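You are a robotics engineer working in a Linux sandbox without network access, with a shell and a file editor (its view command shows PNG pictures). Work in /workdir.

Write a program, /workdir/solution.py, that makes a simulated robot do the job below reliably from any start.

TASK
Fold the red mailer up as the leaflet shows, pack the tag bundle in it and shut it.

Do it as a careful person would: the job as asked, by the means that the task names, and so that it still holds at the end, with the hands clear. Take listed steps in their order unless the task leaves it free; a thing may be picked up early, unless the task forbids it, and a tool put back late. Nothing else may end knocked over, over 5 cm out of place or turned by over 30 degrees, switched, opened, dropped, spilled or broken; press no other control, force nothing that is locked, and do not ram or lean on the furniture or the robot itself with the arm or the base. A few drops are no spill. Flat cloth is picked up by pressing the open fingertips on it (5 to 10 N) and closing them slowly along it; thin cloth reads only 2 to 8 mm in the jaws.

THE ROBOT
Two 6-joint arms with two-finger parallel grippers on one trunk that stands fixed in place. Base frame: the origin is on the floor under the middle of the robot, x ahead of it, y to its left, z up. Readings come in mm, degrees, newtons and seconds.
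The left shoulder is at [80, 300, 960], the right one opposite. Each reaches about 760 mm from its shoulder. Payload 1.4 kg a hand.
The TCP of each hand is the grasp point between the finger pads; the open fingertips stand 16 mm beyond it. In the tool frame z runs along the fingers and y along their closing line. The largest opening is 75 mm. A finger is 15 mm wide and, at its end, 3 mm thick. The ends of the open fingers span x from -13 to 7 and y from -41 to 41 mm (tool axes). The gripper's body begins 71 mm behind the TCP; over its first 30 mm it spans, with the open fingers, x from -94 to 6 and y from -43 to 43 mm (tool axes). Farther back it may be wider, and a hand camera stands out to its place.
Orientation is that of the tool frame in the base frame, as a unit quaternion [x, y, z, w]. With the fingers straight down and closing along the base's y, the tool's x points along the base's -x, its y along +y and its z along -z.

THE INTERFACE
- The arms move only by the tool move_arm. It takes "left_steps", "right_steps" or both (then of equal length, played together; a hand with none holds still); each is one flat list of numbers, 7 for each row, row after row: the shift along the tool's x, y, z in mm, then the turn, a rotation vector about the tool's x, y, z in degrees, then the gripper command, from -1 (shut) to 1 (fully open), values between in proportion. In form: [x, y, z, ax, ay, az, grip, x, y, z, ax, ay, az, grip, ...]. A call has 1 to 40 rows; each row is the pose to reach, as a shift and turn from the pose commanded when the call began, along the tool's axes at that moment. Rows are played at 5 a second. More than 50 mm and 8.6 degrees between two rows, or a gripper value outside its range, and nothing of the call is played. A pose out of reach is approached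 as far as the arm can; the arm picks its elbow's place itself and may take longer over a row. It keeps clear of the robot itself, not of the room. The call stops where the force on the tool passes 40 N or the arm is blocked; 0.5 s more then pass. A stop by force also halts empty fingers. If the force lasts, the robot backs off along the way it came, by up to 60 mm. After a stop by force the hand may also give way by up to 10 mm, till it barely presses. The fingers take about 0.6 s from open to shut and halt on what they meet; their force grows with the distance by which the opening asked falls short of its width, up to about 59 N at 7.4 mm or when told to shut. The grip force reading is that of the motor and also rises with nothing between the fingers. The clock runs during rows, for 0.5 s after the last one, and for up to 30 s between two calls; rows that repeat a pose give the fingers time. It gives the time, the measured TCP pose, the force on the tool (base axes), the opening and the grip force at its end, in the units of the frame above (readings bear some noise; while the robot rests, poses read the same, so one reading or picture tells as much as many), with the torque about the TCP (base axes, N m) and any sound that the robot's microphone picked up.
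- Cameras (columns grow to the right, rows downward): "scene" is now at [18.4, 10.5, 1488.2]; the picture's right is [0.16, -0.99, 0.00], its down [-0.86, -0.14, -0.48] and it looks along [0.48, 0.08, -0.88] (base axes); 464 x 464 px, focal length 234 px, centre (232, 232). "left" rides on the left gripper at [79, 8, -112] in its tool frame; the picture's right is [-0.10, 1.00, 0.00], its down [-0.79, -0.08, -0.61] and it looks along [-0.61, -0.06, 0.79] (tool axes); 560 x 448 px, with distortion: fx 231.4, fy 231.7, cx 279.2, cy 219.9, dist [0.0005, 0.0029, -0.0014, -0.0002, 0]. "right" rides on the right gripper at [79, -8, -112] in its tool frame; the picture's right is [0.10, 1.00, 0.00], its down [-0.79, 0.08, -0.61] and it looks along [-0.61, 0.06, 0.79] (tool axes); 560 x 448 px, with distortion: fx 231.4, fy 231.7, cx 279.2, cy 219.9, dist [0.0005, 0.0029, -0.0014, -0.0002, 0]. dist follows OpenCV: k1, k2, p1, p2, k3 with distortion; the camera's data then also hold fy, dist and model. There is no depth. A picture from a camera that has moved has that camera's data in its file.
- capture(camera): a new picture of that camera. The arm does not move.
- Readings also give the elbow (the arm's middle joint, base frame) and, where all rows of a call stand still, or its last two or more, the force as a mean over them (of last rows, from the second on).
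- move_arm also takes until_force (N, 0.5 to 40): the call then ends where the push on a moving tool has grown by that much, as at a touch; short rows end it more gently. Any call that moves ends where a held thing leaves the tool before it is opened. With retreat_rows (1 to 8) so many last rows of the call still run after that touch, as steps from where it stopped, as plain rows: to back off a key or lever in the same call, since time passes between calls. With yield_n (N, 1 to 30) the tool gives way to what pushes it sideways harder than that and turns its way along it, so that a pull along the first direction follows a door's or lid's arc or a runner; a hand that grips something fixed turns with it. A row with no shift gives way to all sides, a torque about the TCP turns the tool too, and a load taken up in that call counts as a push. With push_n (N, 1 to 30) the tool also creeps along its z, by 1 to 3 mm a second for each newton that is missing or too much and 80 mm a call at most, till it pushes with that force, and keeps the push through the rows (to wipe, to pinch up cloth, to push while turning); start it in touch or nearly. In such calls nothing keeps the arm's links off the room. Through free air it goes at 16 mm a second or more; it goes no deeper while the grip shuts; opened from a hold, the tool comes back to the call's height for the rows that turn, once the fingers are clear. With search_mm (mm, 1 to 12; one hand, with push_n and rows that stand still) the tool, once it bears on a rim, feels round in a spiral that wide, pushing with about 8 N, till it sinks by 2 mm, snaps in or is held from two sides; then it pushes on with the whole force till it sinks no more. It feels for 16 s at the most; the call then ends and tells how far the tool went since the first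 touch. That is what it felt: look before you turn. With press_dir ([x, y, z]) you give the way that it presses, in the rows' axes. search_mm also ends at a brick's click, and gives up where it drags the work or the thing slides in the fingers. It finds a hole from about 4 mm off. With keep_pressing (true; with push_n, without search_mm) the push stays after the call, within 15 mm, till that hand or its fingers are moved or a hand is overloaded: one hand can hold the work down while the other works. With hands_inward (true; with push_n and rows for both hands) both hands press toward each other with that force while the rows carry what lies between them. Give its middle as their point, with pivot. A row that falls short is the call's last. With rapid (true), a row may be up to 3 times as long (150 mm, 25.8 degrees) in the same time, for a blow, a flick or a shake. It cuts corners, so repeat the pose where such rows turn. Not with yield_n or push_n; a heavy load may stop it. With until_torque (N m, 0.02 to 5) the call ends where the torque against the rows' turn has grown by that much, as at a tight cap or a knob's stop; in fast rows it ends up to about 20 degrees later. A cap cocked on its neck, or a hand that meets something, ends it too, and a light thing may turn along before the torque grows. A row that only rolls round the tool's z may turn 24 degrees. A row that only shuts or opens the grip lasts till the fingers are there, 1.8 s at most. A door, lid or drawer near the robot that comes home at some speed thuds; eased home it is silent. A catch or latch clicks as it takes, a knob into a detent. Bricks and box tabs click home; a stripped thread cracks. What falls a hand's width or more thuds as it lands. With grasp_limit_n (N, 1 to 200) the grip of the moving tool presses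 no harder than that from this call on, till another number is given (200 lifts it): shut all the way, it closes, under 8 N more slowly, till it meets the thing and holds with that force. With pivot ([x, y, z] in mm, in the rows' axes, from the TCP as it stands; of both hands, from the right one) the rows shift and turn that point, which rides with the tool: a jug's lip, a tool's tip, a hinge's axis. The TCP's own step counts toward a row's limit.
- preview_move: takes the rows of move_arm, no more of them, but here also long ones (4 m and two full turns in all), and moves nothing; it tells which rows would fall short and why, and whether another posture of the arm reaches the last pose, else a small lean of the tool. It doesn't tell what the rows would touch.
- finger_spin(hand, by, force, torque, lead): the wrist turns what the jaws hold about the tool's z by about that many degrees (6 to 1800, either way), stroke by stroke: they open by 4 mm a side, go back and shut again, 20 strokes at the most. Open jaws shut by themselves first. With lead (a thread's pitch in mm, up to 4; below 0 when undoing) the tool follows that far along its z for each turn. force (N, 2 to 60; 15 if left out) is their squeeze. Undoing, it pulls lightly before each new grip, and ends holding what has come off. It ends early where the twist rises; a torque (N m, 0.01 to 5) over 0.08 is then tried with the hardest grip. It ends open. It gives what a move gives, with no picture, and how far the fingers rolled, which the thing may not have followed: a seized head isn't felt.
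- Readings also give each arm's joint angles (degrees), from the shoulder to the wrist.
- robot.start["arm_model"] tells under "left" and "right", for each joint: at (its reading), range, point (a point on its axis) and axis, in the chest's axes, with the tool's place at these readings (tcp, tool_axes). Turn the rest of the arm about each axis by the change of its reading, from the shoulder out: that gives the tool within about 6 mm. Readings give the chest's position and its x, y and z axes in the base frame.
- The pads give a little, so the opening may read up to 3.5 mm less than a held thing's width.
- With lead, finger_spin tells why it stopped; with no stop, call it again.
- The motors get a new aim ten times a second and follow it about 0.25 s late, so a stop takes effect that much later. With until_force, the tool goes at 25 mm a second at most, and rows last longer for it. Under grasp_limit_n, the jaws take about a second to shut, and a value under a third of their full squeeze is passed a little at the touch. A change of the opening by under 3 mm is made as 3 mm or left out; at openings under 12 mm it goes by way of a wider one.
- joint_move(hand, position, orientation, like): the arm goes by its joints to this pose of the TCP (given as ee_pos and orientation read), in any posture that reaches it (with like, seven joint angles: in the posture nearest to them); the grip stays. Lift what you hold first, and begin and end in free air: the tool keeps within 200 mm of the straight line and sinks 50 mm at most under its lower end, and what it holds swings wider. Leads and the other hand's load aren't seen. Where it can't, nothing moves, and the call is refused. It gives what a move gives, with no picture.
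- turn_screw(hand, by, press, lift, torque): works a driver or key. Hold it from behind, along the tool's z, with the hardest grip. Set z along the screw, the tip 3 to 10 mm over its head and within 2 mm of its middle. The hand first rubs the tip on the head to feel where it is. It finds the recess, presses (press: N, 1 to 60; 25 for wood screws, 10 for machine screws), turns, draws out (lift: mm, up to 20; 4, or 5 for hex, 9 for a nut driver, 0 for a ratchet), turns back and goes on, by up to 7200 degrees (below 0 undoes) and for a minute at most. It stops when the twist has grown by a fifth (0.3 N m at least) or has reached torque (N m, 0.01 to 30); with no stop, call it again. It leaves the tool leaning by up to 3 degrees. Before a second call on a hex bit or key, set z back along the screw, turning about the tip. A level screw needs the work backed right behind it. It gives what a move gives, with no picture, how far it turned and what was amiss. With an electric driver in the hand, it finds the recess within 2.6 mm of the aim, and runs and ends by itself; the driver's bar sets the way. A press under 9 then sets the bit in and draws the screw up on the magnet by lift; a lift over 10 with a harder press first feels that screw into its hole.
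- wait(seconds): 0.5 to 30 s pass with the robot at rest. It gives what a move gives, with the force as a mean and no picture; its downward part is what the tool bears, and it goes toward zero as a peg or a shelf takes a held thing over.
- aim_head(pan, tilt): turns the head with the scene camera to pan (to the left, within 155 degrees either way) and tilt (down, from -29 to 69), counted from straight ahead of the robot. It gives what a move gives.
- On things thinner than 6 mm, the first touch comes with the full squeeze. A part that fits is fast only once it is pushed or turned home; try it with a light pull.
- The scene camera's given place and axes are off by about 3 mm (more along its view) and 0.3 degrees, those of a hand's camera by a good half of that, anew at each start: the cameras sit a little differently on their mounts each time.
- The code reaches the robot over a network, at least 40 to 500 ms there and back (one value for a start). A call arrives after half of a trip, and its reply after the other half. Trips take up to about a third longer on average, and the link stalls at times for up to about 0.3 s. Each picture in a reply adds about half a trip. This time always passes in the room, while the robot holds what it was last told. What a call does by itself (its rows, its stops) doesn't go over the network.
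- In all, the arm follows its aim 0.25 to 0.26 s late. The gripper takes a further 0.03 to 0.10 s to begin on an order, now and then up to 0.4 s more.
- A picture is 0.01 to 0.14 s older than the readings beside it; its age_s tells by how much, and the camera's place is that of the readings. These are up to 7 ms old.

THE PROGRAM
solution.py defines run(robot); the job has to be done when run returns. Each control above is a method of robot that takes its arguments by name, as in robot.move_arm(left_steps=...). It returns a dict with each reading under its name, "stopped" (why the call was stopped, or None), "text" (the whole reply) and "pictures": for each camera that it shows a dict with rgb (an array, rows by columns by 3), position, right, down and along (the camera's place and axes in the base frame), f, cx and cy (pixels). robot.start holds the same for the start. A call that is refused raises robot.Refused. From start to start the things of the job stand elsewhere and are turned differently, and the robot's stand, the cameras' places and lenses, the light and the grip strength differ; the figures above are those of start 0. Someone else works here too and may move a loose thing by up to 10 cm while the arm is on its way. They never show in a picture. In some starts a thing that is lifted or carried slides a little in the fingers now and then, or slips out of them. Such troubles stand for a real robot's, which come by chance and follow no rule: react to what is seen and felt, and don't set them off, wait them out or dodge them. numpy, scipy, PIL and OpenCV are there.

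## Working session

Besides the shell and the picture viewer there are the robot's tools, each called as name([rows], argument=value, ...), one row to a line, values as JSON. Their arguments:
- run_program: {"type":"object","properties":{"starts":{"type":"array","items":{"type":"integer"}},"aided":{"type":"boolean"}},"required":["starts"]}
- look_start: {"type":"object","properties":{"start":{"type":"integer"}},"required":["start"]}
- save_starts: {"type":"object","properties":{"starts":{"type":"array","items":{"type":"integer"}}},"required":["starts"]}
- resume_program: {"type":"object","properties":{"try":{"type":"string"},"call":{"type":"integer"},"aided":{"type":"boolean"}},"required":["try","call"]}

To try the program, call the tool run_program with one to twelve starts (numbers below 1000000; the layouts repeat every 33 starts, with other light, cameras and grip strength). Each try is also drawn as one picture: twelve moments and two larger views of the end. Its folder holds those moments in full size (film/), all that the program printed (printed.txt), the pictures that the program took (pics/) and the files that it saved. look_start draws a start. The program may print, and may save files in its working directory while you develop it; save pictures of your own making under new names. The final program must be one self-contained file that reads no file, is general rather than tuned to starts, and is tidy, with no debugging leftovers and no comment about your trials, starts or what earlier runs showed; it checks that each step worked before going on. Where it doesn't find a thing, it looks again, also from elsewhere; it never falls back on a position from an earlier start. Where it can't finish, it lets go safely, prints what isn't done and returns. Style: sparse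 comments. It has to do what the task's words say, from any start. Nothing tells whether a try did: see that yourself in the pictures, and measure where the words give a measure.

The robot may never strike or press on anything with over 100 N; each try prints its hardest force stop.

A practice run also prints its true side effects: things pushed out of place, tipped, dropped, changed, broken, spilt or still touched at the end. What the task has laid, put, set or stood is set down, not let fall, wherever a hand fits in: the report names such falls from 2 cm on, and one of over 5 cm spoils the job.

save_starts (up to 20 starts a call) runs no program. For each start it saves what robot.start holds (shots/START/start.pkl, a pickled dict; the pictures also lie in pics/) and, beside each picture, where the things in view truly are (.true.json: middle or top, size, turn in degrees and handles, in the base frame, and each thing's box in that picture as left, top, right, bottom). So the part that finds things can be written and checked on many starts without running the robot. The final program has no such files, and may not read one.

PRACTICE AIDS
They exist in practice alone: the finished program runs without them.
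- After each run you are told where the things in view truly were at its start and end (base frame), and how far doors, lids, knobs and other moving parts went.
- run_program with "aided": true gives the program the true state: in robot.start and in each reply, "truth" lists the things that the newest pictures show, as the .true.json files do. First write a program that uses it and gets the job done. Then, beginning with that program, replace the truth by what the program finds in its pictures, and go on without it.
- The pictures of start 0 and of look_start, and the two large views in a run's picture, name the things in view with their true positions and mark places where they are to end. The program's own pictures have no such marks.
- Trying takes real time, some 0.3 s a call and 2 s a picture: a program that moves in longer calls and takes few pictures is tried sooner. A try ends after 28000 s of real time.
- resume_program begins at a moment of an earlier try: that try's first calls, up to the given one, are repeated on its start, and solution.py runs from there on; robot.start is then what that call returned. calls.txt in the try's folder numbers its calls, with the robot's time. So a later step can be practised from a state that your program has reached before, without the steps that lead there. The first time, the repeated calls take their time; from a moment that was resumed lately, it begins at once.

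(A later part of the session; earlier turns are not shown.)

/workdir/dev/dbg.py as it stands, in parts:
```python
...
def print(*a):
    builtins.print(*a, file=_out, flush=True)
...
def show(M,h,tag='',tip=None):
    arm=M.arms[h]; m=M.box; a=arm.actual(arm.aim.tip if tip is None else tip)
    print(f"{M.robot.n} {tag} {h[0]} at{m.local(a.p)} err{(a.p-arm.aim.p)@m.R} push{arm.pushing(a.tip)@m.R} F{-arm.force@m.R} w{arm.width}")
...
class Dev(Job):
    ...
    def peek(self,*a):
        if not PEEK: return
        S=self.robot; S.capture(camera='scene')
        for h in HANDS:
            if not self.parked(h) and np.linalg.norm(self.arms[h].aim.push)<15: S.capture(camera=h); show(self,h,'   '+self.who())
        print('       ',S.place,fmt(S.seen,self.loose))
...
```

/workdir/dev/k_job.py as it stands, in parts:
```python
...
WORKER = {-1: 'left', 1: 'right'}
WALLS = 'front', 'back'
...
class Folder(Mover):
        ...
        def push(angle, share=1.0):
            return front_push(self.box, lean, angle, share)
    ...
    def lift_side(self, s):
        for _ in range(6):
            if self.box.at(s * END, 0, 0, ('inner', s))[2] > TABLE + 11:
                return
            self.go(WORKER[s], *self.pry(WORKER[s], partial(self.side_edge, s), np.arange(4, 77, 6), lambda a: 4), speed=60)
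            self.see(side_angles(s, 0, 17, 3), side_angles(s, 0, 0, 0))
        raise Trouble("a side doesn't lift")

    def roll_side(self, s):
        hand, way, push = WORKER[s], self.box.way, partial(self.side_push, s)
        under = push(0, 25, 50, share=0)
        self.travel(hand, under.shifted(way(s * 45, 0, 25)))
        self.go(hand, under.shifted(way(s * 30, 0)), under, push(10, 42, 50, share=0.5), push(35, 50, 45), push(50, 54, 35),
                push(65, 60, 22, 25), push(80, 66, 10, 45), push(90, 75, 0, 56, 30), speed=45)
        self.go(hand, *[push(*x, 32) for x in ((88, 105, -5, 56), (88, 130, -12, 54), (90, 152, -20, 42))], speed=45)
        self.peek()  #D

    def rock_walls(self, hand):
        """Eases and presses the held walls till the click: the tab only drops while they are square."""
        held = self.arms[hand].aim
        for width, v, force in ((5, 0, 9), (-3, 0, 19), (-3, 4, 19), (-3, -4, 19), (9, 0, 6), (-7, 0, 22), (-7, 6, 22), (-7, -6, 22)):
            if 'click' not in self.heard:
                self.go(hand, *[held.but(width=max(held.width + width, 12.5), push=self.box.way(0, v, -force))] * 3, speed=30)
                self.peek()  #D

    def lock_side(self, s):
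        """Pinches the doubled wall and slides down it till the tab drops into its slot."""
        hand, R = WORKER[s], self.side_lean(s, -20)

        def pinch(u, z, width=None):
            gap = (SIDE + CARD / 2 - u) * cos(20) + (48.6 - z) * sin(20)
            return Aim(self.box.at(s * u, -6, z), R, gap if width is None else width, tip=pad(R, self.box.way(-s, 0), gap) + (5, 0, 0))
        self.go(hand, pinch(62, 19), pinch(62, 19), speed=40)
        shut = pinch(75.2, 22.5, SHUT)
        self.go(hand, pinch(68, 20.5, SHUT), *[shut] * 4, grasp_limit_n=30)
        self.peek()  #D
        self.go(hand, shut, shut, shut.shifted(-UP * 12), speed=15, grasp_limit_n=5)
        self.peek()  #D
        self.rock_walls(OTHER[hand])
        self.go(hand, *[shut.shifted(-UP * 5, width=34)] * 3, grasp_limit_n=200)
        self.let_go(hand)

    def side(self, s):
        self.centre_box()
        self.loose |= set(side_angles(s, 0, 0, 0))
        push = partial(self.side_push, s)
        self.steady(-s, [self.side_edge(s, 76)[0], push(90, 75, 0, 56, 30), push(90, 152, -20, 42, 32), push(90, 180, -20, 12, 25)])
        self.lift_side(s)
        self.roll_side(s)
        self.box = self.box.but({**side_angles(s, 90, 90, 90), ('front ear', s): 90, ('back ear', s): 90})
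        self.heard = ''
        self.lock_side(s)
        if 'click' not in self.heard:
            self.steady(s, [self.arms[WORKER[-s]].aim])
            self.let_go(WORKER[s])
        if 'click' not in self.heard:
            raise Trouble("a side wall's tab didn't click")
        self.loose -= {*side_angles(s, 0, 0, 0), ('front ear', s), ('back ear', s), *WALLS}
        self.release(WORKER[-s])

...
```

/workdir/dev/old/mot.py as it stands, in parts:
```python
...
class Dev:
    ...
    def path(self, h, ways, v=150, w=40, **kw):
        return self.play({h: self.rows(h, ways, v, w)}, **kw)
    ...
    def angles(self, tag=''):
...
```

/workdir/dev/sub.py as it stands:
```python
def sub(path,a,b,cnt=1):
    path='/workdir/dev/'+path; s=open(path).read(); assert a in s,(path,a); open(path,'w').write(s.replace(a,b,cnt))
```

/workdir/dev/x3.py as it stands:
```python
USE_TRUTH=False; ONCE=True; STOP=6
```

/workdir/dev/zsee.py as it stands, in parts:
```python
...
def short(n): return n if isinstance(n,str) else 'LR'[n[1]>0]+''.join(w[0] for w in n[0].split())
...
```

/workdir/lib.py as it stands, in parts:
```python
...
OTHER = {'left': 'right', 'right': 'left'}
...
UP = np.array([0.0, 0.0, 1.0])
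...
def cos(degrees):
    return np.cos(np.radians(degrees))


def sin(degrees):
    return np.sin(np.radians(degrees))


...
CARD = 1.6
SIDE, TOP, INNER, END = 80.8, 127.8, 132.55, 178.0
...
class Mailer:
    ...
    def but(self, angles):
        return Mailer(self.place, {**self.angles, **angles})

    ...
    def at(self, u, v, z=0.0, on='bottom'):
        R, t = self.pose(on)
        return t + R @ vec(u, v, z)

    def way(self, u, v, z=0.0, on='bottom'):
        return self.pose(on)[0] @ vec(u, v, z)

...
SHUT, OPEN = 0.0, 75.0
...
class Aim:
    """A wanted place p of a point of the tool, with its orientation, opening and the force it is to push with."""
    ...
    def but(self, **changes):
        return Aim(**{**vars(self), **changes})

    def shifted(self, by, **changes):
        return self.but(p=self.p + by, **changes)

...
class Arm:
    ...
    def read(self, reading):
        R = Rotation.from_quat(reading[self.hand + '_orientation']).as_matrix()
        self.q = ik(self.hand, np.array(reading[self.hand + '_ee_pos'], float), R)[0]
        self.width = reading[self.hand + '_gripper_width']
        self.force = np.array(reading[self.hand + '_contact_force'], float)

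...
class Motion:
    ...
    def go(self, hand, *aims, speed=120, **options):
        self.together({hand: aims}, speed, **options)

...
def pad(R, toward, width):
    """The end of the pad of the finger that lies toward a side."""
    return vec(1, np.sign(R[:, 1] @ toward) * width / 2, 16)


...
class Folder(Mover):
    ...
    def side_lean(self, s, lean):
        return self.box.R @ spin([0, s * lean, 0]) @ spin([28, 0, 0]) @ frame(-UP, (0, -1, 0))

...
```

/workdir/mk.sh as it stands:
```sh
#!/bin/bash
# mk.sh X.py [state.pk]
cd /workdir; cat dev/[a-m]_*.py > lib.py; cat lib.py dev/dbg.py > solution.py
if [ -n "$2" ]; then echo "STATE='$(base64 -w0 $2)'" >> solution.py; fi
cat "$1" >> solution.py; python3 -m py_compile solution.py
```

resume_program(try="086_start18", call=204, aided=true)

```text
start 18: the program ran to its end; ended at 447 s after 71 calls; force stops 0; side effects: none; picture: runs/088_start18/film.png
truly, at the start (base frame, mm): red mailer middle [477.0, 133.0, 741.0], turned -86.0 degrees; tag bundle middle [647.0, -98.0, 751.0], turned 128.0 degrees; red mailer inside top [481.0, 133.0, 742.0], turned -86.0 degrees; red mailer front wall middle [409.0, 128.0, 741.0], turned to 0.0 degrees (shut 90.0, open 0.0); red mailer left front ear middle [403.0, 226.0, 741.0], turned to -0.0 degrees (shut 90.0, open 0.0); red mailer right front ear middle [416.0, 31.0, 741.0], turned to -0.0 degrees (shut 90.0, open 0.0); red mailer left outer wall middle [471.0, 237.0, 741.0], turned to -0.0 degrees (shut 90.0, open 0.0); red mailer left inner wall middle [467.0, 288.0, 741.0], turned to 0.0 degrees (shut 90.0, open 0.0); red mailer right outer wall middle [484.0, 28.0, 741.0], turned to -0.0 degrees (shut 90.0, open 0.0); red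 mailer right wall top middle [486.0, 3.0, 741.0], turned to -0.0 degrees (shut 90.0, open 0.0); red mailer left back ear middle [539.0, 235.0, 741.0], turned to 0.0 degrees (shut 90.0, open 0.0); red mailer back wall middle [547.0, 137.0, 741.0], turned to -0.0 degrees (shut 90.0, open 0.0); red mailer right inner wall middle [488.0, -22.0, 741.0], turned to 0.0 degrees (shut 90.0, open 0.0); red mailer right back ear middle [552.0, 40.0, 741.0], turned to 0.0 degrees (shut 90.0, open 0.0); red mailer lid middle [615.0, 142.0, 741.0], turned to -0.0 degrees (shut 90.0, open 0.0); red mailer left lid wing middle [611.0, 231.0, 741.0], turned to 0.0 degrees (shut 90.0, open 0.0)
truly, at the end (base frame, mm): red mailer middle [429.0, 75.0, 741.0], turned -90.0 degrees; tag bundle middle [647.0, -98.0, 751.0], turned 128.0 degrees; red mailer inside top [433.0, 75.0, 742.0], turned -90.0 degrees; red mailer left wall top middle [429.0, 154.0, 788.0], turned to 87.2 degrees (shut 90.0, open 0.0); red mailer left lid wing middle [489.0, 164.0, 832.0], turned to 0.1 degrees (shut 90.0, open 0.0); red mailer left front ear middle [402.0, 154.0, 763.0], turned to 89.4 degrees (shut 90.0, open 0.0); red mailer left outer wall middle [429.0, 156.0, 765.0], turned to 89.4 degrees (shut 90.0, open 0.0); red mailer left inner wall middle [429.0, 151.0, 765.0], turned to 91.9 degrees (shut 90.0, open 0.0)
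truly, parts that move: red mailer front wall turns from 90 (shut) to 0 (open) degrees: 0 at the start, 0 to 89.4 on the way, 89.4 at the end; red mailer left front ear turns from 90 (shut) to 0 (open) degrees: -0 at the start, -0.9 to 96.1 on the way, 89.4 at the end; red mailer right front ear turns from 90 (shut) to 0 (open) degrees: -0 at the start, -0.9 to 90.7 on the way, 90 at the end; red mailer left outer wall turns from 90 (shut) to 0 (open) degrees: -0 at the start, -0.1 to 90.6 on the way, 89.4 at the end; red mailer left inner wall turns from 90 (shut) to 0 (open) degrees: 0 at the start, 0 to 112.1 on the way, 91.9 at the end; red mailer right outer wall turns from 90 (shut) to 0 (open) degrees: -0 at the start, -1 to 90.6 on the way, 89.4 at the end; red mailer right wall top turns from 90 (shut) to 0 (open) degrees: -0 at the start, -0 to 95.3 on the way, 92.3 at the end; red mailer left back ear turns from 90 (shut) to 0 (open) degrees: 0 at the start, -5.8 to 90.8 on the way, 89.4 at the end
```

```bash
cd /workdir && ./o | cut -c1-170
```

```text
runs/088_start18
== 5 right side wall call 204 t=347 cpu=1
 207 steady sl [428.  77. -90.] e[ 0.7  0.1 -0.2] 0.93/438 front=57 back=50 lid=-17 Lfe=92 Lbe=88 Ro=0 Rt=-0? Ri=1? Rfe=91 Rbe=91
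 211 steady sl [427.  77. -89.] e[ 0.   0.3 -0.1] 0.91/394 front=86 back=90 lid=-18 Lfe=92 Lbe=88 Ro=1 Rt=1? Ri=-2? Rfe=86/91 Rbe=98/91
 218 lift_side slr [428.  76. -90.] e[ 0.5 -1.4 -0.2] 0.91/488 front=85 back=91 lid=-18 Lfe=91 Lbe=101/89 Ro=-1 Rt=19 Ri=3 Rfe=94 Rbe=99/91
223    roll_side r at[54.1 -7.7 19.1] err[-6.4 -1.7 -2. ] push[ 2.   0.7 -3.8] F[-4.   3.1 -1.8] w41.6
        [428.  75. -90.] front=84 back=91 lid=-19 Lfe=95 Lbe=89 Ro=90 Rt=95 Ri=51 Rfe=90 Rbe=91
227    lock_side r at[74.4 -6.3 23.1] err[-0.8 -0.3  0.6] push[-0.1  0.8  0.1] F[ 2.7 -1.3 -2.5] w12.8
        [428.  75. -89.] front=84 back=91 lid=-19 Lfe=95 Lbe=90 Ro=90 Rt=67 Ri=113 Rfe=90 Rbe=90
230    lock_side r at[76.  -5.6 20. ] err[0.8 0.4 9.5] push[  0.8   3.9 -11.4] F[ -3.    4.8 -11.2] w14.7
        [428.  75. -89.] front=84 back=91 lid=-19 Lfe=95 Lbe=90 Ro=90 Rt=86 Ri=94 Rfe=90 Rbe=90
233    rock_walls l at[-78.2   0.4  37.5] err[1.4 0.1 3.2] push[  0.6   1.  -11.4] F[ 1.   2.1 -8.2] w18.6
234    rock_walls r at[76.  -5.5 19.8] err[0.8 0.5 9.3] push[  0.8   3.8 -11.2] F[ -1.8   5.2 -11.6] w14.7
        [428.  75. -89.] front=82 back=88 lid=-19 Lfe=96 Lbe=91 Ro=90 Rt=86 Ri=94 Rfe=90 Rbe=90
   ! 235 ['heard: click']
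237    rock_walls r at[75.9 -5.4 19.7] err[0.7 0.6 9.2] push[  0.5   3.7 -10.7] F[ -1.1   4.1 -10.7] w14.7
        [428.  75. -89.] front=86 back=92 lid=-19 Lfe=95 Lbe=90 Ro=90 Rt=88 Ri=93 Rfe=90 Rbe=90
 243 attempt s [428.  76. -89.] e[ 0.2 -0.8 -0.4] 0.98/346 lid=-17? Lfe=91 Lbe=89?
== 6 left side wall call 243 t=400 cpu=3
 246 steady sr [428.  76. -89.] e[ 0.7 -0.7 -0.3] 0.96/407 lid=-19 Lo=0? Lt=1? Li=-1? Lfe=106/93 Lbe=89
 250 steady sr [427.  77. -89.] e[-0.1 -0.4 -0.2] 0.95/336 lid=-18 Lo=1? Lt=1? Li=-1? Lfe=111/92 Lbe=90
 257 lift_side slr [428.  77. -89.] e[ 0.1 -0.2 -0.1] 0.95/492 lid=-19? Lo=-1 Lt=20 Li=6 Lfe=96 Lbe=90
262    roll_side l at[-54.5  -6.9  19.6] err[ 6.  -0.9 -1.5] push[-1.7  0.6 -3.9] F[ 1.4  1.3 -2.5] w41.6
        [428.  75. -90.] lid=-19 Lo=90 Lt=102 Li=44 Lfe=92 Lbe=90
266    lock_side l at[-73.7  -3.3  24.4] err[1.5 2.7 1.9] push[-0.4  0.1 -2.3] F[-1.7 -0.7 -4.1] w12.5
        [428.  74. -90.] lid=-19 Lo=90 Lt=68 Li=112 Lfe=90 Lbe=90
   ! 267 ['heard: click']
269    lock_side l at[-75.9  -1.8  19.4] err[-0.7  4.2  8.9] push[ -1.8   4.4 -15. ] F[ -0.5   4.  -14.6] w15.4
        [428.  74. -90.] lid=-19 Lo=90 Lt=88 Li=93 Lfe=90 Lbe=90
 275 attempt s [428.  77. -90.] e[-0.2  0.1 -0.1] 0.99/336 lid=-18?
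The mailer is packed and shut.
== end call 275 t=447 cpu=4
```

```bash
cd /workdir && python3 - <<'EOF'
import sys; sys.path.insert(0,'dev')
from sub import sub
s=open('dev/k_job.py').read()
a=s.index('    def rock_walls'); b=s.index('    def lock_side')
s=s[:a]+'''    def press_walls(self, held, hand, wider, aside, force):
        self.go(hand, *[held.but(width=max(held.width + wider, 12.5), push=self.box.way(0, aside, -force))] * 3, speed=30)
        self.peek()  #D

'''+s[b:]
open('dev/k_job.py','w').write(s)
sub('k_job.py','''    def roll_side(self, s):''','''    def roll_side(self, s, held):''')
sub('k_job.py','''push(90, 75, 0, 56, 30), speed=45)
''','''push(90, 75, 0, 56, 30), speed=45)
        if 'front' in self.loose:
            # walls that lean in would prop the top strip
            front, back = (self.box.angles[wall] for wall in WALLS)
            over = np.clip(max(front, back) - 88, 0, 3)
            self.press_walls(held, OTHER[hand], 1.6 * over, np.clip((back - front) / 2, -3, 3), 17 - 2.5 * over)
''')
sub('k_job.py','''    def lock_side(self, s):''','''    def lock_side(self, s, held, squeeze=5):''')
sub('k_job.py','''        self.go(hand, shut, shut, shut.shifted(-UP * 12), speed=15, grasp_limit_n=5)
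        self.peek()  #D
        self.rock_walls(OTHER[hand])
''','''        self.go(hand, shut, shut, shut.shifted(-UP * (5 + 1.4 * squeeze)), speed=15, grasp_limit_n=squeeze)
        self.peek()  #D
        # it only takes while the front and back walls are square
        for press in ((0, 0, 17), (-3, 0, 20), (-3, 4, 20), (-3, -4, 20), (6, 0, 9), (-7, 0, 23), (-7, 6, 23), (-7, -6, 23)):
            if 'click' not in self.heard and 'front' in self.loose:
                self.press_walls(held, OTHER[hand], *press)
''')
sub('k_job.py','''        self.lift_side(s)
        self.roll_side(s)
''','''        held = self.arms[WORKER[-s]].aim
        self.lift_side(s)
        self.roll_side(s, held)
''')
sub('k_job.py','''        self.lock_side(s)
''','''        self.lock_side(s, held)
''')
EOF
sed -i 's/STOP=6/STOP=5/' dev/x3.py; ./mk.sh dev/x3.py runs/086_start2/state5.pk
```

```text
(no output)
```

resume_program(try="086_start2", call=190, aided=true)

```text
start 2: the program ran to its end; ended at 419 s after 39 calls; force stops 0; side effects: none; picture: runs/089_start2/film.png
truly, at the start (base frame, mm): red mailer middle [465.0, 103.0, 741.0], turned 27.0 degrees; tag bundle middle [714.0, -44.0, 751.0], turned 168.0 degrees; red mailer inside top [463.0, 106.0, 742.0], turned 27.0 degrees; red mailer left lid wing middle [322.0, 186.0, 741.0], turned to 0.0 degrees (shut 90.0, open 0.0); red mailer left back ear middle [347.0, 119.0, 741.0], turned to 0.0 degrees (shut 90.0, open 0.0); red mailer lid middle [402.0, 226.0, 741.0], turned to -0.0 degrees (shut 90.0, open 0.0); red mailer back wall middle [433.0, 165.0, 741.0], turned to -0.0 degrees (shut 90.0, open 0.0); red mailer tuck flap middle [373.0, 284.0, 741.0], turned to -0.0 degrees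 (shut 90.0, open 0.0); red mailer left outer wall middle [372.0, 55.0, 741.0], turned to -0.0 degrees (shut 90.0, open 0.0); red mailer left wall top middle [349.0, 44.0, 741.0], turned to -0.0 degrees (shut 90.0, open 0.0); red mailer left inner wall middle [327.0, 32.0, 741.0], turned to -0.0 degrees (shut 90.0, open 0.0); red mailer right lid wing middle [481.0, 268.0, 741.0], turned to 0.0 degrees (shut 90.0, open 0.0); red mailer right back ear middle [521.0, 208.0, 741.0], turned to 0.0 degrees (shut 90.0, open 0.0); red mailer left front ear middle [409.0, -2.0, 741.0], turned to -0.0 degrees (shut 90.0, open 0.0); red mailer front wall middle [497.0, 41.0, 741.0], turned to 0.0 degrees (shut 90.0, open 0.0); red mailer right outer wall middle [558.0, 150.0, 741.0], turned to -0.0 degrees (shut 90.0, open 0.0)
truly, at the end (base frame, mm): red mailer middle [410.0, 103.0, 741.0], turned -89.0 degrees; tag bundle middle [584.0, -77.0, 751.0], turned 170.0 degrees; red mailer inside top [414.0, 103.0, 742.0], turned -89.0 degrees; red mailer left inner wall middle [408.0, 259.0, 742.0], turned to -0.0 degrees (shut 90.0, open 0.0); red mailer left lid wing middle [472.0, 193.0, 832.0], turned to 0.0 degrees (shut 90.0, open 0.0); red mailer left front ear middle [382.0, 180.0, 763.0], turned to 93.2 degrees (shut 90.0, open 0.0); red mailer left outer wall middle [409.0, 208.0, 741.0], turned to 0.5 degrees (shut 90.0, open 0.0); red mailer left back ear middle [436.0, 181.0, 763.0], turned to 90.9 degrees (shut 90.0, open 0.0)
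truly, parts that move: red mailer left lid wing turns from 90 (shut) to 0 (open) degrees: 0 at the start, 0 to 0 on the way, 0 at the end; red mailer left back ear turns from 90 (shut) to 0 (open) degrees: 0 at the start, 0 to 106.2 on the way, 90.9 at the end; red mailer lid turns from 90 (shut) to 0 (open) degrees: -0 at the start, -17.8 to -0 on the way, -17.6 at the end; red mailer back wall turns from 90 (shut) to 0 (open) degrees: -0 at the start, -0 to 91.2 on the way, 88.4 at the end; red mailer tuck flap turns from 90 (shut) to 0 (open) degrees: -0 at the start, -0 to 1.4 on the way, 1.2 at the end; red mailer left outer wall turns from 90 (shut) to 0 (open) degrees: -0 at the start, -0 to 0.5 on the way, 0.5 at the end; red mailer left wall top turns from 90 (shut) to 0 (open) degrees: -0 at the start, -0 to -0 on the way, 0 at the end; red mailer left inner wall turns from 90 (shut) to 0 (open) degrees: -0 at the start, -0 to -0 on the way, -0 at the end
```

```bash
cd /workdir && ./o | cut -c1-170 | tail -n +4; ./mk.sh dev/x3.py runs/086_start3/state5.pk
```

```text
 197 steady sl [410. 102. -90.] e[1.3 0.1 0. ] 0.94/374 front=91 back=90 lid=-17 Lfe=95/102 Lbe=92/100 Ro=-0 Rt=-0? Ri=1? Rfe=97/90 Rbe=94
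 204 lift_side slr [411. 101. -90.] e[ 1.5 -1.6 -0.1] 0.95/472 front=91 back=91 lid=-17 Lfe=94/104 Lbe=107/102 Ro=-1 Rt=21 Ri=3 Rfe=101/90 Rbe=100/93
209    press_walls l at[-75.9  -0.6  36.9] err[2.1 0.7 2.6] push[ -1.9  -1.2 -10.4] F[-1.8  0.8 -6.3] w18.1
210    press_walls r at[49.7 -6.9 62. ] err[ 0.6 -0.9  1.9] push[-2.2  1.8 -5. ] F[-4.6  3.  -1.5] w55.9
        [410. 102. -90.] front=88 back=88 lid=-18 Lfe=106 Lbe=104 Ro=91 Rt=54 Ri=16 Rfe=90 Rbe=93
213    roll_side l at[-75.9  -0.6  36.9] err[2.1 0.7 2.6] push[ -1.9  -1.3 -10.3] F[-1.4 -0.1 -6.2] w18.1
214    roll_side r at[54.4 -6.5 21.4] err[-6.1 -0.5  0.3] push[ 2.   1.3 -6. ] F[-1.8  0.2 -1.1] w41.9
        [410. 102. -90.] front=88 back=88 lid=-18 Lfe=106 Lbe=104 Ro=90 Rt=102 Ri=44 Rfe=90 Rbe=92
218    lock_side l at[-76.   -0.6  36.7] err[2.  0.7 2.4] push[ -2.   -1.3 -10.2] F[-0.8  0.2 -6.8] w18.4
219    lock_side r at[71.7 -4.8 26. ] err[-3.5  1.2  3.5] push[ 1.   1.1 -4. ] F[-3.2  2.1 -3.3] w11.8
        [410. 103. -89.] front=88 back=88 lid=-18 Lfe=108 Lbe=106 Ro=90 Rt=68 Ri=112 Rfe=90 Rbe=90
   ! 220 ['heard: click']
222    lock_side l at[-76.1  -0.4  36.6] err[2.  0.9 2.3] push[ -1.9  -0.8 -10.2] F[-2.1 -0.2 -6.8] w18.3
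223    lock_side r at[73.9 -3.7 24.1] err[-1.3  2.3 13.6] push[  2.3   3.9 -16.2] F[  6.3   1.  -12.6] w13.7
        [411. 103. -89.] front=88 back=88 lid=-18 Lfe=108 Lbe=106 Ro=90 Rt=88 Ri=93 Rfe=90 Rbe=90
 229 attempt s [410. 103. -90.] e[ 1.  -0.7 -0.3] 0.98/347 lid=-18? Lfe=94 Lbe=96/91
The mailer is packed and shut.
== end call 229 t=419 cpu=2
```

resume_program(try="086_start3", call=204, aided=true)

```text
start 3: the program ran to its end; ended at 527 s after 70 calls; force stops 0; side effects: tag mailer left front ear is still touched; tag mailer left back ear is still touched; picture: runs/090_start3/film.png
truly, at the start (base frame, mm): red mailer middle [401.0, 114.0, 741.0], turned -94.0 degrees; tag bundle middle [529.0, -128.0, 751.0], turned 156.0 degrees; red mailer inside top [405.0, 114.0, 742.0], turned -94.0 degrees; red mailer left front ear middle [341.0, 217.0, 741.0], turned to -0.0 degrees (shut 90.0, open 0.0); red mailer left outer wall middle [409.0, 218.0, 741.0], turned to -0.0 degrees (shut 90.0, open 0.0); red mailer front wall middle [332.0, 119.0, 741.0], turned to 0.0 degrees (shut 90.0, open 0.0); red mailer left wall top middle [411.0, 244.0, 741.0], turned to -0.0 degrees (shut 90.0, open 0.0); red mailer left inner wall middle [413.0, 269.0, 741.0], turned to 0.0 degrees (shut 90.0, open 0.0); red mailer left back ear middle [476.0, 207.0, 741.0], turned to 0.0 degrees (shut 90.0, open 0.0); red mailer back wall middle [470.0, 109.0, 741.0], turned to -0.0 degrees (shut 90.0, open 0.0); red mailer right front ear middle [326.0, 22.0, 741.0], turned to -0.0 degrees (shut 90.0, open 0.0); red mailer right outer wall middle [393.0, 10.0, 741.0], turned to -0.0 degrees (shut 90.0, open 0.0); red mailer left lid wing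 middle [547.0, 193.0, 741.0], turned to 0.0 degrees (shut 90.0, open 0.0); red mailer lid middle [539.0, 104.0, 741.0], turned to -0.0 degrees (shut 90.0, open 0.0); red mailer right wall top middle [391.0, -16.0, 741.0], turned to -0.0 degrees (shut 90.0, open 0.0); red mailer right back ear middle [461.0, 12.0, 741.0], turned to 0.0 degrees (shut 90.0, open 0.0)
truly, at the end (base frame, mm): red mailer middle [414.0, 73.0, 741.0], turned -90.0 degrees; tag bundle middle [549.0, -128.0, 751.0], turned -92.0 degrees; red mailer inside top [418.0, 73.0, 742.0], turned -90.0 degrees; red mailer left front ear middle [387.0, 149.0, 762.0], turned to 96.9 degrees (shut 90.0, open 0.0); red mailer left back ear middle [440.0, 150.0, 763.0], turned to 92.5 degrees (shut 90.0, open 0.0); red mailer left outer wall middle [413.0, 177.0, 741.0], turned to 1.0 degrees (shut 90.0, open 0.0); red mailer right wall top middle [414.0, -6.0, 788.0], turned to 93.8 degrees (shut 90.0, open 0.0); red mailer right lid wing middle [478.0, -17.0, 831.0], turned to -0.4 degrees (shut 90.0, open 0.0); red mailer front wall middle [368.0, 72.0, 764.0], turned to 91.7 degrees (shut 90.0, open 0.0); red mailer back wall middle [460.0, 73.0, 765.0], turned to 88.3 degrees (shut 90.0, open 0.0); red mailer left lid wing middle [477.0, 162.0, 831.0], turned to 0.0 degrees (shut 90.0, open 0.0); red mailer left wall top middle [413.0, 203.0, 742.0], turned to 0.2 degrees (shut 90.0, open 0.0); red mailer right outer wall middle [414.0, -8.0, 765.0], turned to 89.9 degrees (shut 90.0, open 0.0); red mailer right inner wall middle [414.0, -3.0, 765.0], turned to 86.2 degrees (shut 90.0, open 0.0); red mailer right front ear middle [388.0, -6.0, 762.0], turned to 89.5 degrees (shut 90.0, open 0.0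); red mailer right back ear middle [441.0, -6.0, 763.0], turned to 89.5 degrees (shut 90.0, open 0.0)
truly, parts that move: red mailer left front ear turns from 90 (shut) to 0 (open) degrees: -0 at the start, -1.4 to 97.4 on the way, 96.9 at the end; red mailer left outer wall turns from 90 (shut) to 0 (open) degrees: -0 at the start, -0 to 1 on the way, 1 at the end; red mailer front wall turns from 90 (shut) to 0 (open) degrees: 0 at the start, 0 to 92.5 on the way, 91.7 at the end; red mailer left wall top turns from 90 (shut) to 0 (open) degrees: -0 at the start, -0 to 0.2 on the way, 0.2 at the end; red mailer left inner wall turns from 90 (shut) to 0 (open) degrees: 0 at the start, 0 to 0 on the way, 0 at the end; red mailer left back ear turns from 90 (shut) to 0 (open) degrees: 0 at the start, -5.2 to 93.6 on the way, 92.5 at the end; red mailer back wall turns from 90 (shut) to 0 (open) degrees: -0 at the start, -0 to 140.1 on the way, 88.3 at the end; red mailer right front ear turns from 90 (shut) to 0 (open) degrees: -0 at the start, -1.4 to 91.2 on the way, 89.5 at the end
```

```bash
cd /workdir && ./o | cut -c1-170 | tail -n +4
```

```text
 211 steady sl [410.  75. -90.] e[-0.2  1.6  0.4] 0.91/382 front=94 back=89 lid=-18 Lfe=100/94 Lbe=91 Ro=0 Rt=-2? Ri=2? Rfe=100/91 Rbe=92
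 218 lift_side slr [411.  72. -90.] e[ 0.9 -1.  -0.2] 0.95/542 front=93 back=89 lid=-19 Lfe=100/94 Lbe=98/92 Ro=-1 Rt=20/16 Ri=7 Rfe=105/91 Rbe=100/90
223    press_walls l at[-75.8  -1.8  37.3] err[ 0.5 -1.6  3.1] push[  2.5  -0.4 -13.3] F[-0.6 -0.7 -8.1] w18.9
224    press_walls r at[51.1 -7.1 61.6] err[ 2.  -1.1  1.5] push[-2.7  1.3 -7.3] F[-4.1  2.  -1.5] w56.1
        [414.  72. -90.] front=88 back=86 lid=-19 Lfe=96 Lbe=93 Ro=91 Rt=45 Ri=26 Rfe=91 Rbe=90
227    roll_side l at[-75.8  -1.9  37.3] err[ 0.5 -1.7  3.1] push[  2.6  -0.4 -13.3] F[-0.7 -1.9 -7.6] w18.9
228    roll_side r at[55.5 -7.4 19. ] err[-4.9 -1.4 -2.1] push[ 1.4  0.4 -3.3] F[-4.   3.6 -1.4] w42.0
        [414.  72. -90.] front=88 back=86 lid=-19 Lfe=96 Lbe=93 Ro=89 Rt=100 Ri=48 Rfe=89 Rbe=89
232    lock_side l at[-75.8  -2.1  37.2] err[ 0.5 -1.9  2.9] push[  2.3  -0.9 -13.1] F[-0.2 -0.6 -8.2] w18.9
233    lock_side r at[73. -5. 24.] err[-2.2  1.   1.5] push[ 1.   0.1 -2.3] F[ 0.4 -0.2 -3.1] w12.3
        [414.  73. -90.] front=88 back=86 lid=-19 Lfe=96 Lbe=94 Ro=90 Rt=67 Ri=113 Rfe=90 Rbe=90
236    lock_side l at[-75.8  -1.9  37.2] err[ 0.5 -1.7  2.9] push[  2.4  -0.5 -13.2] F[-0.4 -1.3 -8.1] w18.9
237    lock_side r at[75.7 -3.4 22. ] err[ 0.5  2.6 11.5] push[  1.1   3.3 -14.5] F[  3.2   2.2 -15.2] w13.8
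        [414.  73. -90.] front=88 back=86 lid=-19 Lfe=96 Lbe=94 Ro=90 Rt=87 Ri=93 Rfe=90 Rbe=90
240    press_walls r at[75.9 -3.1 21.4] err[ 0.7  2.9 10.9] push[  1.2   3.  -13.8] F[  1.3   2.5 -12.4] w14.1
        [414.  73. -90.] front=90 back=87 lid=-19 Lfe=96 Lbe=93 Ro=90 Rt=88 Ri=93 Rfe=90 Rbe=90
243    press_walls r at[75.7 -3.  21.3] err[ 0.5  3.  10.8] push[  1.2   2.8 -13.7] F[  0.7   2.5 -11.8] w14.1
        [414.  73. -90.] front=92 back=88 lid=-19 Lfe=95 Lbe=91 Ro=90 Rt=88 Ri=93 Rfe=90 Rbe=90
246    press_walls r at[75.7 -2.9 21.2] err[ 0.5  3.1 10.7] push[  1.1   2.7 -13.5] F[  0.4   3.1 -11.4] w14.1
        [414.  73. -90.] front=92 back=88 lid=-19 Lfe=95 Lbe=90 Ro=90 Rt=88 Ri=93 Rfe=90 Rbe=90
249    press_walls r at[75.7 -2.9 21.2] err[ 0.5  3.1 10.7] push[  1.1   2.7 -13.5] F[  0.6   2.1 -13.4] w14.1
        [414.  73. -90.] front=92 back=89 lid=-19 Lfe=95 Lbe=90 Ro=90 Rt=88 Ri=93 Rfe=90 Rbe=90
252    press_walls l at[-75.7  -2.2  37.8] err[ 0.5 -2.   3.5] push[  2.5   0.2 -13.1] F[-0.2 -0.4 -9. ] w19.2
253    press_walls r at[75.6 -2.8 20.7] err[ 0.4  3.2 10.2] push[  1.1   2.6 -12.8] F[ -0.    3.3 -12. ] w14.1
        [414.  73. -90.] front=86 back=83 lid=-19 Lfe=97 Lbe=93 Ro=90 Rt=88 Ri=92 Rfe=90 Rbe=90
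256    press_walls r at[75.4 -2.7 19.9] err[0.2 3.3 9.4] push[  1.    2.2 -11.9] F[ -0.    3.3 -11.1] w14.1
        [414.  73. -90.] front=92 back=88 lid=-19 Lfe=96 Lbe=92 Ro=90 Rt=90 Ri=91 Rfe=90 Rbe=90
259    press_walls r at[75.4 -2.6 19.8] err[0.2 3.4 9.3] push[  1.    2.1 -11.6] F[  0.7   2.4 -10.7] w14.1
        [414.  73. -90.] front=92 back=88 lid=-19 Lfe=96 Lbe=92 Ro=90 Rt=90 Ri=91 Rfe=90 Rbe=90
262    press_walls r at[75.4 -2.6 19.8] err[0.2 3.4 9.3] push[  1.    2.1 -11.6] F[  1.7   2.6 -10.8] w14.1
        [414.  73. -90.] front=92 back=88 lid=-19 Lfe=96 Lbe=92 Ro=90 Rt=90 Ri=91 Rfe=90 Rbe=90
 268 steady slr [411.  73. -90.] e[ 0.7 -0.4  0.1] 0.92/456 front=92 back=88 lid=-19 Lfe=100 Lbe=103/92 Ro=91 Rt=90 Ri=90 Rfe=90 Rbe=90
 273 steady slr [410.  73. -90.] e[-0.1 -0.4  0.1] 0.90/390 front=92 back=88 lid=-18? Lfe=97 Lbe=101/92 Ro=91 Rt=87/94 Ri=90 Rfe=90 Rbe=90
Trouble: a side wall's tab didn't click
    274 side:1707 < attempt:1861 [ 23.   67.6  60.2  45.8  71.2 180.9  68.9  13.1 217. ]

== end call 274 t=527 cpu=3
```

```bash
cd /workdir && cat > dev/x3.py <<'EOF'
USE_TRUTH=False; ONCE=True; STOP=5
def fine(M,tag):
    S=M.robot
    for c in ('scene','left','right'): S.capture(camera=c)
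    print(tag,'click' in M.heard,{short(k):round(v,1) for k,v in S.seen.items()}); show(M,'left'); show(M,'right')
def lock_side(self, s, held, squeeze=5):
    hand, R = WORKER[s], self.side_lean(s, -20)
    def pinch(u, z, width=None):
        gap = (SIDE + CARD / 2 - u) * cos(20) + (48.6 - z) * sin(20)
        return Aim(self.box.at(s * u, -6, z), R, gap if width is None else width, tip=pad(R, self.box.way(-s, 0), gap) + (5, 0, 0))
    self.go(hand, pinch(62, 19), pinch(62, 19), speed=40)
    shut = pinch(75.2, 22.5, SHUT)
    self.go(hand, pinch(68, 20.5, SHUT), *[shut] * 4, grasp_limit_n=30)
    self.go(hand, shut, shut, shut.shifted(-UP * 12), speed=15, grasp_limit_n=5)
    fine(self,'slid')
    self.press_walls(held,'left',0,0,17); fine(self,'17')
    self.go(hand, *[shut.shifted(-UP * 12)]*5, speed=15, grasp_limit_n=30); fine(self,'firm')
    self.go(hand, *[shut.shifted(-UP * 24)]*3, speed=15); fine(self,'down')
    self.go(hand, *[shut.shifted(-UP * 2)]*3, speed=15); fine(self,'light')
    self.go('left',*[held.but(push=0*UP).shifted(UP*3)]*2,speed=30); fine(self,'eased')
    self.go('left',held.but(push=0*UP).shifted(UP*12,width=30),speed=30); fine(self,'off')
    b=held.shifted(self.box.way(0,4))
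    self.go('left',b.but(push=0*UP).shifted(UP*8,width=22),b.but(push=-5*UP,width=20),b.but(push=-12*UP,width=17),speed=30); fine(self,'again12')
    self.go('left',*[b]*3,speed=30); fine(self,'again17')
    self.go('left',*[b.but(push=-25*UP)]*3,speed=30); fine(self,'again25')
    raise RuntimeError('stop')
Dev.lock_side=lock_side; PEEK=False
EOF
./mk.sh dev/x3.py runs/086_start3/state5.pk
```

```text
(no output)
```

resume_program(try="086_start3", call=204, aided=true)

```text
start 3: the program ran to its end; ended at 513 s after 60 calls; force stops 0; side effects: tag mailer right side is still touched; tag mailer right inner is still touched; tag mailer left front ear is still touched; tag mailer left back ear is still touched; picture: runs/091_start3/film.png
truly, at the start (base frame, mm): red mailer middle [401.0, 114.0, 741.0], turned -94.0 degrees; tag bundle middle [529.0, -128.0, 751.0], turned 156.0 degrees; red mailer inside top [405.0, 114.0, 742.0], turned -94.0 degrees; red mailer left front ear middle [341.0, 217.0, 741.0], turned to -0.0 degrees (shut 90.0, open 0.0); red mailer left outer wall middle [409.0, 218.0, 741.0], turned to -0.0 degrees (shut 90.0, open 0.0); red mailer front wall middle [332.0, 119.0, 741.0], turned to 0.0 degrees (shut 90.0, open 0.0); red mailer left wall top middle [411.0, 244.0, 741.0], turned to -0.0 degrees (shut 90.0, open 0.0); red mailer left inner wall middle [413.0, 269.0, 741.0], turned to 0.0 degrees (shut 90.0, open 0.0); red mailer left back ear middle [476.0, 207.0, 741.0], turned to 0.0 degrees (shut 90.0, open 0.0); red mailer back wall middle [470.0, 109.0, 741.0], turned to -0.0 degrees (shut 90.0, open 0.0); red mailer right front ear middle [326.0, 22.0, 741.0], turned to -0.0 degrees (shut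 90.0, open 0.0); red mailer right outer wall middle [393.0, 10.0, 741.0], turned to -0.0 degrees (shut 90.0, open 0.0); red mailer left lid wing middle [547.0, 193.0, 741.0], turned to 0.0 degrees (shut 90.0, open 0.0); red mailer lid middle [539.0, 104.0, 741.0], turned to -0.0 degrees (shut 90.0, open 0.0); red mailer right wall top middle [391.0, -16.0, 741.0], turned to -0.0 degrees (shut 90.0, open 0.0); red mailer right back ear middle [461.0, 12.0, 741.0], turned to 0.0 degrees (shut 90.0, open 0.0)
truly, at the end (base frame, mm): red mailer middle [417.0, 76.0, 742.0], turned -90.0 degrees; tag bundle middle [549.0, -128.0, 751.0], turned -92.0 degrees; red mailer inside top [421.0, 76.0, 743.0], turned -90.0 degrees; red mailer right wall top middle [417.0, -2.0, 790.0], turned to 84.2 degrees (shut 90.0, open 0.0); red mailer right inner wall middle [417.0, 0.0, 768.0], turned to 96.3 degrees (shut 90.0, open 0.0); red mailer right outer wall middle [417.0, -5.0, 767.0], turned to 90.5 degrees (shut 90.0, open 0.0); red mailer right front ear middle [391.0, -3.0, 765.0], turned to 89.9 degrees (shut 90.0, open 0.0); red mailer right back ear middle [443.0, -2.0, 764.0], turned to 89.9 degrees (shut 90.0, open 0.0); red mailer left back ear middle [442.0, 153.0, 762.0], turned to 94.7 degrees (shut 90.0, open 0.0); red mailer left front ear middle [390.0, 153.0, 763.0], turned to 92.1 degrees (shut 90.0, open 0.0); red mailer left outer wall middle [416.0, 180.0, 741.0], turned to 1.0 degrees (shut 90.0, open 0.0); red mailer back wall middle [462.0, 76.0, 766.0], turned to 91.1 degrees (shut 90.0, open 0.0); red mailer front wall middle [371.0, 76.0, 765.0], turned to 90.6 degrees (shut 90.0, open 0.0); red mailer left lid wing middle [475.0, 166.0, 832.0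], turned to 0.0 degrees (shut 90.0, open 0.0); red mailer right lid wing middle [476.0, -12.0, 834.0], turned to -0.4 degrees (shut 90.0, open 0.0); red mailer lid middle [475.0, 77.0, 832.0], turned to -18.9 degrees (shut 90.0, open 0.0)
truly, parts that move: red mailer left front ear turns from 90 (shut) to 0 (open) degrees: -0 at the start, -0 to 97.9 on the way, 92.1 at the end; red mailer left outer wall turns from 90 (shut) to 0 (open) degrees: -0 at the start, -0 to 1.2 on the way, 1 at the end; red mailer front wall turns from 90 (shut) to 0 (open) degrees: 0 at the start, 0 to 92.5 on the way, 90.6 at the end; red mailer left wall top turns from 90 (shut) to 0 (open) degrees: -0 at the start, -0 to 0.2 on the way, 0.2 at the end; red mailer left inner wall turns from 90 (shut) to 0 (open) degrees: 0 at the start, 0 to 0 on the way, 0 at the end; red mailer left back ear turns from 90 (shut) to 0 (open) degrees: 0 at the start, 0 to 95.4 on the way, 94.7 at the end; red mailer back wall turns from 90 (shut) to 0 (open) degrees: -0 at the start, -0 to 91.1 on the way, 91.1 at the end; red mailer right front ear turns from 90 (shut) to 0 (open) degrees: -0 at the start, -0 to 91.1 on the way, 89.9 at the end
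```

```bash
cd /workdir && ./o | sed "s/'//g" | cut -c1-200 | tail -n +6
```

```text
slid False {Rt: 85.8, Ri: 94.7, Ro: 90.5, Rfe: 90.0, Rbe: 90.0, Lfe: 97.9, Lbe: 95.3, Lo: 1.0, front: 87.7, back: 84.6, Lw: 0.0, Rw: -0.4, lid: -18.9}
228  l at[-74.5  -2.5  37.5] err[ 1.6 -2.2  3.3] push[  0.2  -2.  -12.3] F[ 0.2 -1.9 -8.7] w19.8
228  r at[75.5 -3.5 22.9] err[ 0.3  2.5 12.4] push[  1.4   3.7 -15.9] F[ -2.4   5.7 -15.2] w13.8
   ! 229 [heard: click]
17 True {Rt: 88.2, Ri: 92.3, Ro: 90.5, Rfe: 90.0, Rbe: 90.0, Lfe: 97.3, Lbe: 94.8, Lo: 1.0, front: 90.2, back: 86.4, Lw: 0.0, Rw: -0.4, lid: -19.0}
232  l at[-74.   -2.4  37.1] err[ 2.1 -2.1  2.8] push[ -1.3   0.  -18.8] F[ -0.1  -0.6 -13.9] w15.6
232  r at[75.5 -3.2 22.4] err[ 0.3  2.8 11.9] push[  1.1   3.4 -14.9] F[ -1.1   3.5 -13.2] w13.8
firm True {Rt: 87.7, Ri: 92.9, Ro: 90.5, Rfe: 89.9, Rbe: 90.0, Lfe: 97.5, Lbe: 94.9, Lo: 1.0, front: 90.2, back: 86.5, Lw: 0.0, Rw: -0.4, lid: -19.0}
236  l at[-73.9  -2.3  36.9] err[ 2.3 -2.   2.7] push[ -1.7   0.1 -18.6] F[  0.9   0.5 -14.2] w15.6
236  r at[75.7 -3.1 22.4] err[ 0.5  2.9 11.9] push[  1.1   3.4 -14.8] F[  3.    2.3 -14.9] w13.2
down True {Rt: 87.9, Ri: 92.7, Ro: 90.5, Rfe: 89.9, Rbe: 90.0, Lfe: 97.5, Lbe: 95.0, Lo: 1.0, front: 90.3, back: 86.5, Lw: 0.0, Rw: -0.4, lid: -19.0}
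240  l at[-73.9  -2.   36.9] err[ 2.2 -1.7  2.6] push[ -1.7   0.1 -18.4] F[ -1.3   1.4 -13.7] w15.6
240  r at[76.7 -3.2 21.8] err[ 1.5  2.8 23.3] push[  2.9   8.7 -29.7] F[  0.5   6.9 -26.5] w13.2
light True {Rt: 87.1, Ri: 93.5, Ro: 90.5, Rfe: 89.9, Rbe: 90.0, Lfe: 97.9, Lbe: 95.4, Lo: 1.0, front: 90.3, back: 86.6, Lw: 0.0, Rw: -0.4, lid: -19.0}
244  l at[-73.8  -2.3  36.9] err[ 2.4 -2.   2.7] push[ -1.9   0.1 -18.5] F[  0.9  -0.8 -14.2] w15.6
244  r at[74.1 -2.1 23.2] err[-1.1  3.9  2.7] push[ 0.  -1.2 -2.4] F[-0.9  1.8 -1.5] w12.9
eased True {Rt: 86.1, Ri: 94.5, Ro: 90.5, Rfe: 89.9, Rbe: 90.0, Lfe: 92.0, Lbe: 90.4, Lo: 1.0, front: 90.3, back: 86.6, Lw: 0.0, Rw: -0.4, lid: -19.0}
248  l at[-76.8  -1.   36.5] err[-0.6 -0.6 -0.8] push[ 0.5  0.3 -0.3] F[-0.3  0.8  0.1] w13.5
248  r at[73.4 -1.9 23.4] err[-1.8  4.1  2.9] push[ 0.4 -0.5 -2.5] F[-2.3  2.  -3.1] w12.9
off True {Rt: 84.6, Ri: 95.9, Ro: 90.5, Rfe: 90.0, Rbe: 90.0, Lfe: 92.0, Lbe: 90.4, Lo: 1.0, Lw: 0.0, front: 89.6, back: 86.0, Rw: -0.4, lid: -18.9}
252  l at[-75.6  -1.5  47. ] err[ 0.5 -1.2  0.8] push[-0.3 -0.1 -0.9] F[ 0.8 -1.7  3.8] w29.7
252  r at[71.2 -1.9 24.8] err[-4.   4.1  4.3] push[ 0.7  0.5 -4.2] F[-3.6  2.4 -3.6] w12.3
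again12 True {Rt: 84.2, Ri: 96.4, Ro: 90.5, Rfe: 90.0, Rbe: 90.0, Lbe: 94.8, Lfe: 92.0, Lo: 1.0, back: 89.6, front: 89.6, Lw: 0.0, Rw: -0.4, lid: -18.9}
256  l at[-75.    0.9  37.5] err[ 1.2 -2.8  3.2] push[  1.3   0.5 -14.8] F[  0.1   1.9 -13.6] w17.4
256  r at[70.7 -1.5 25. ] err[-4.5  4.5  4.5] push[ 0.8  0.7 -4.1] F[-4.4  1.7 -3.4] w12.3
again17 True {Rt: 84.3, Ri: 96.3, Ro: 90.5, Rfe: 89.9, Rbe: 89.9, Lbe: 94.6, Lfe: 91.9, Lo: 1.0, back: 90.8, front: 90.1, Lw: 0.0, Rw: -0.4, lid: -18.9}
260  l at[-75.6   1.   36.6] err[ 0.6 -2.7  2.4] push[  1.8   1.4 -19.9] F[  0.4   0.6 -14.6] w14.1
260  r at[70.3 -1.3 25. ] err[-4.9  4.7  4.5] push[ 1.   0.6 -4.3] F[-3.5  3.2 -3.6] w12.0
again25 True {Rt: 84.2, Ri: 96.3, Ro: 90.5, Rfe: 89.9, Rbe: 89.9, Lbe: 94.7, Lfe: 92.1, Lo: 1.0, back: 91.1, front: 90.6, Lw: 0.0, Rw: -0.4, lid: -18.9}
264  l at[-74.6   1.2  37.7] err[ 1.5 -2.4  3.5] push[  0.5  -0.  -28. ] F[ -0.3  -0.  -20.5] w13.5
264  r at[70.1 -1.2 25. ] err[-5.1  4.8  4.5] push[ 1.2  0.6 -4.4] F[-1.5  2.5 -3.7] w12.0

== end call 264 t=511 cpu=2
```

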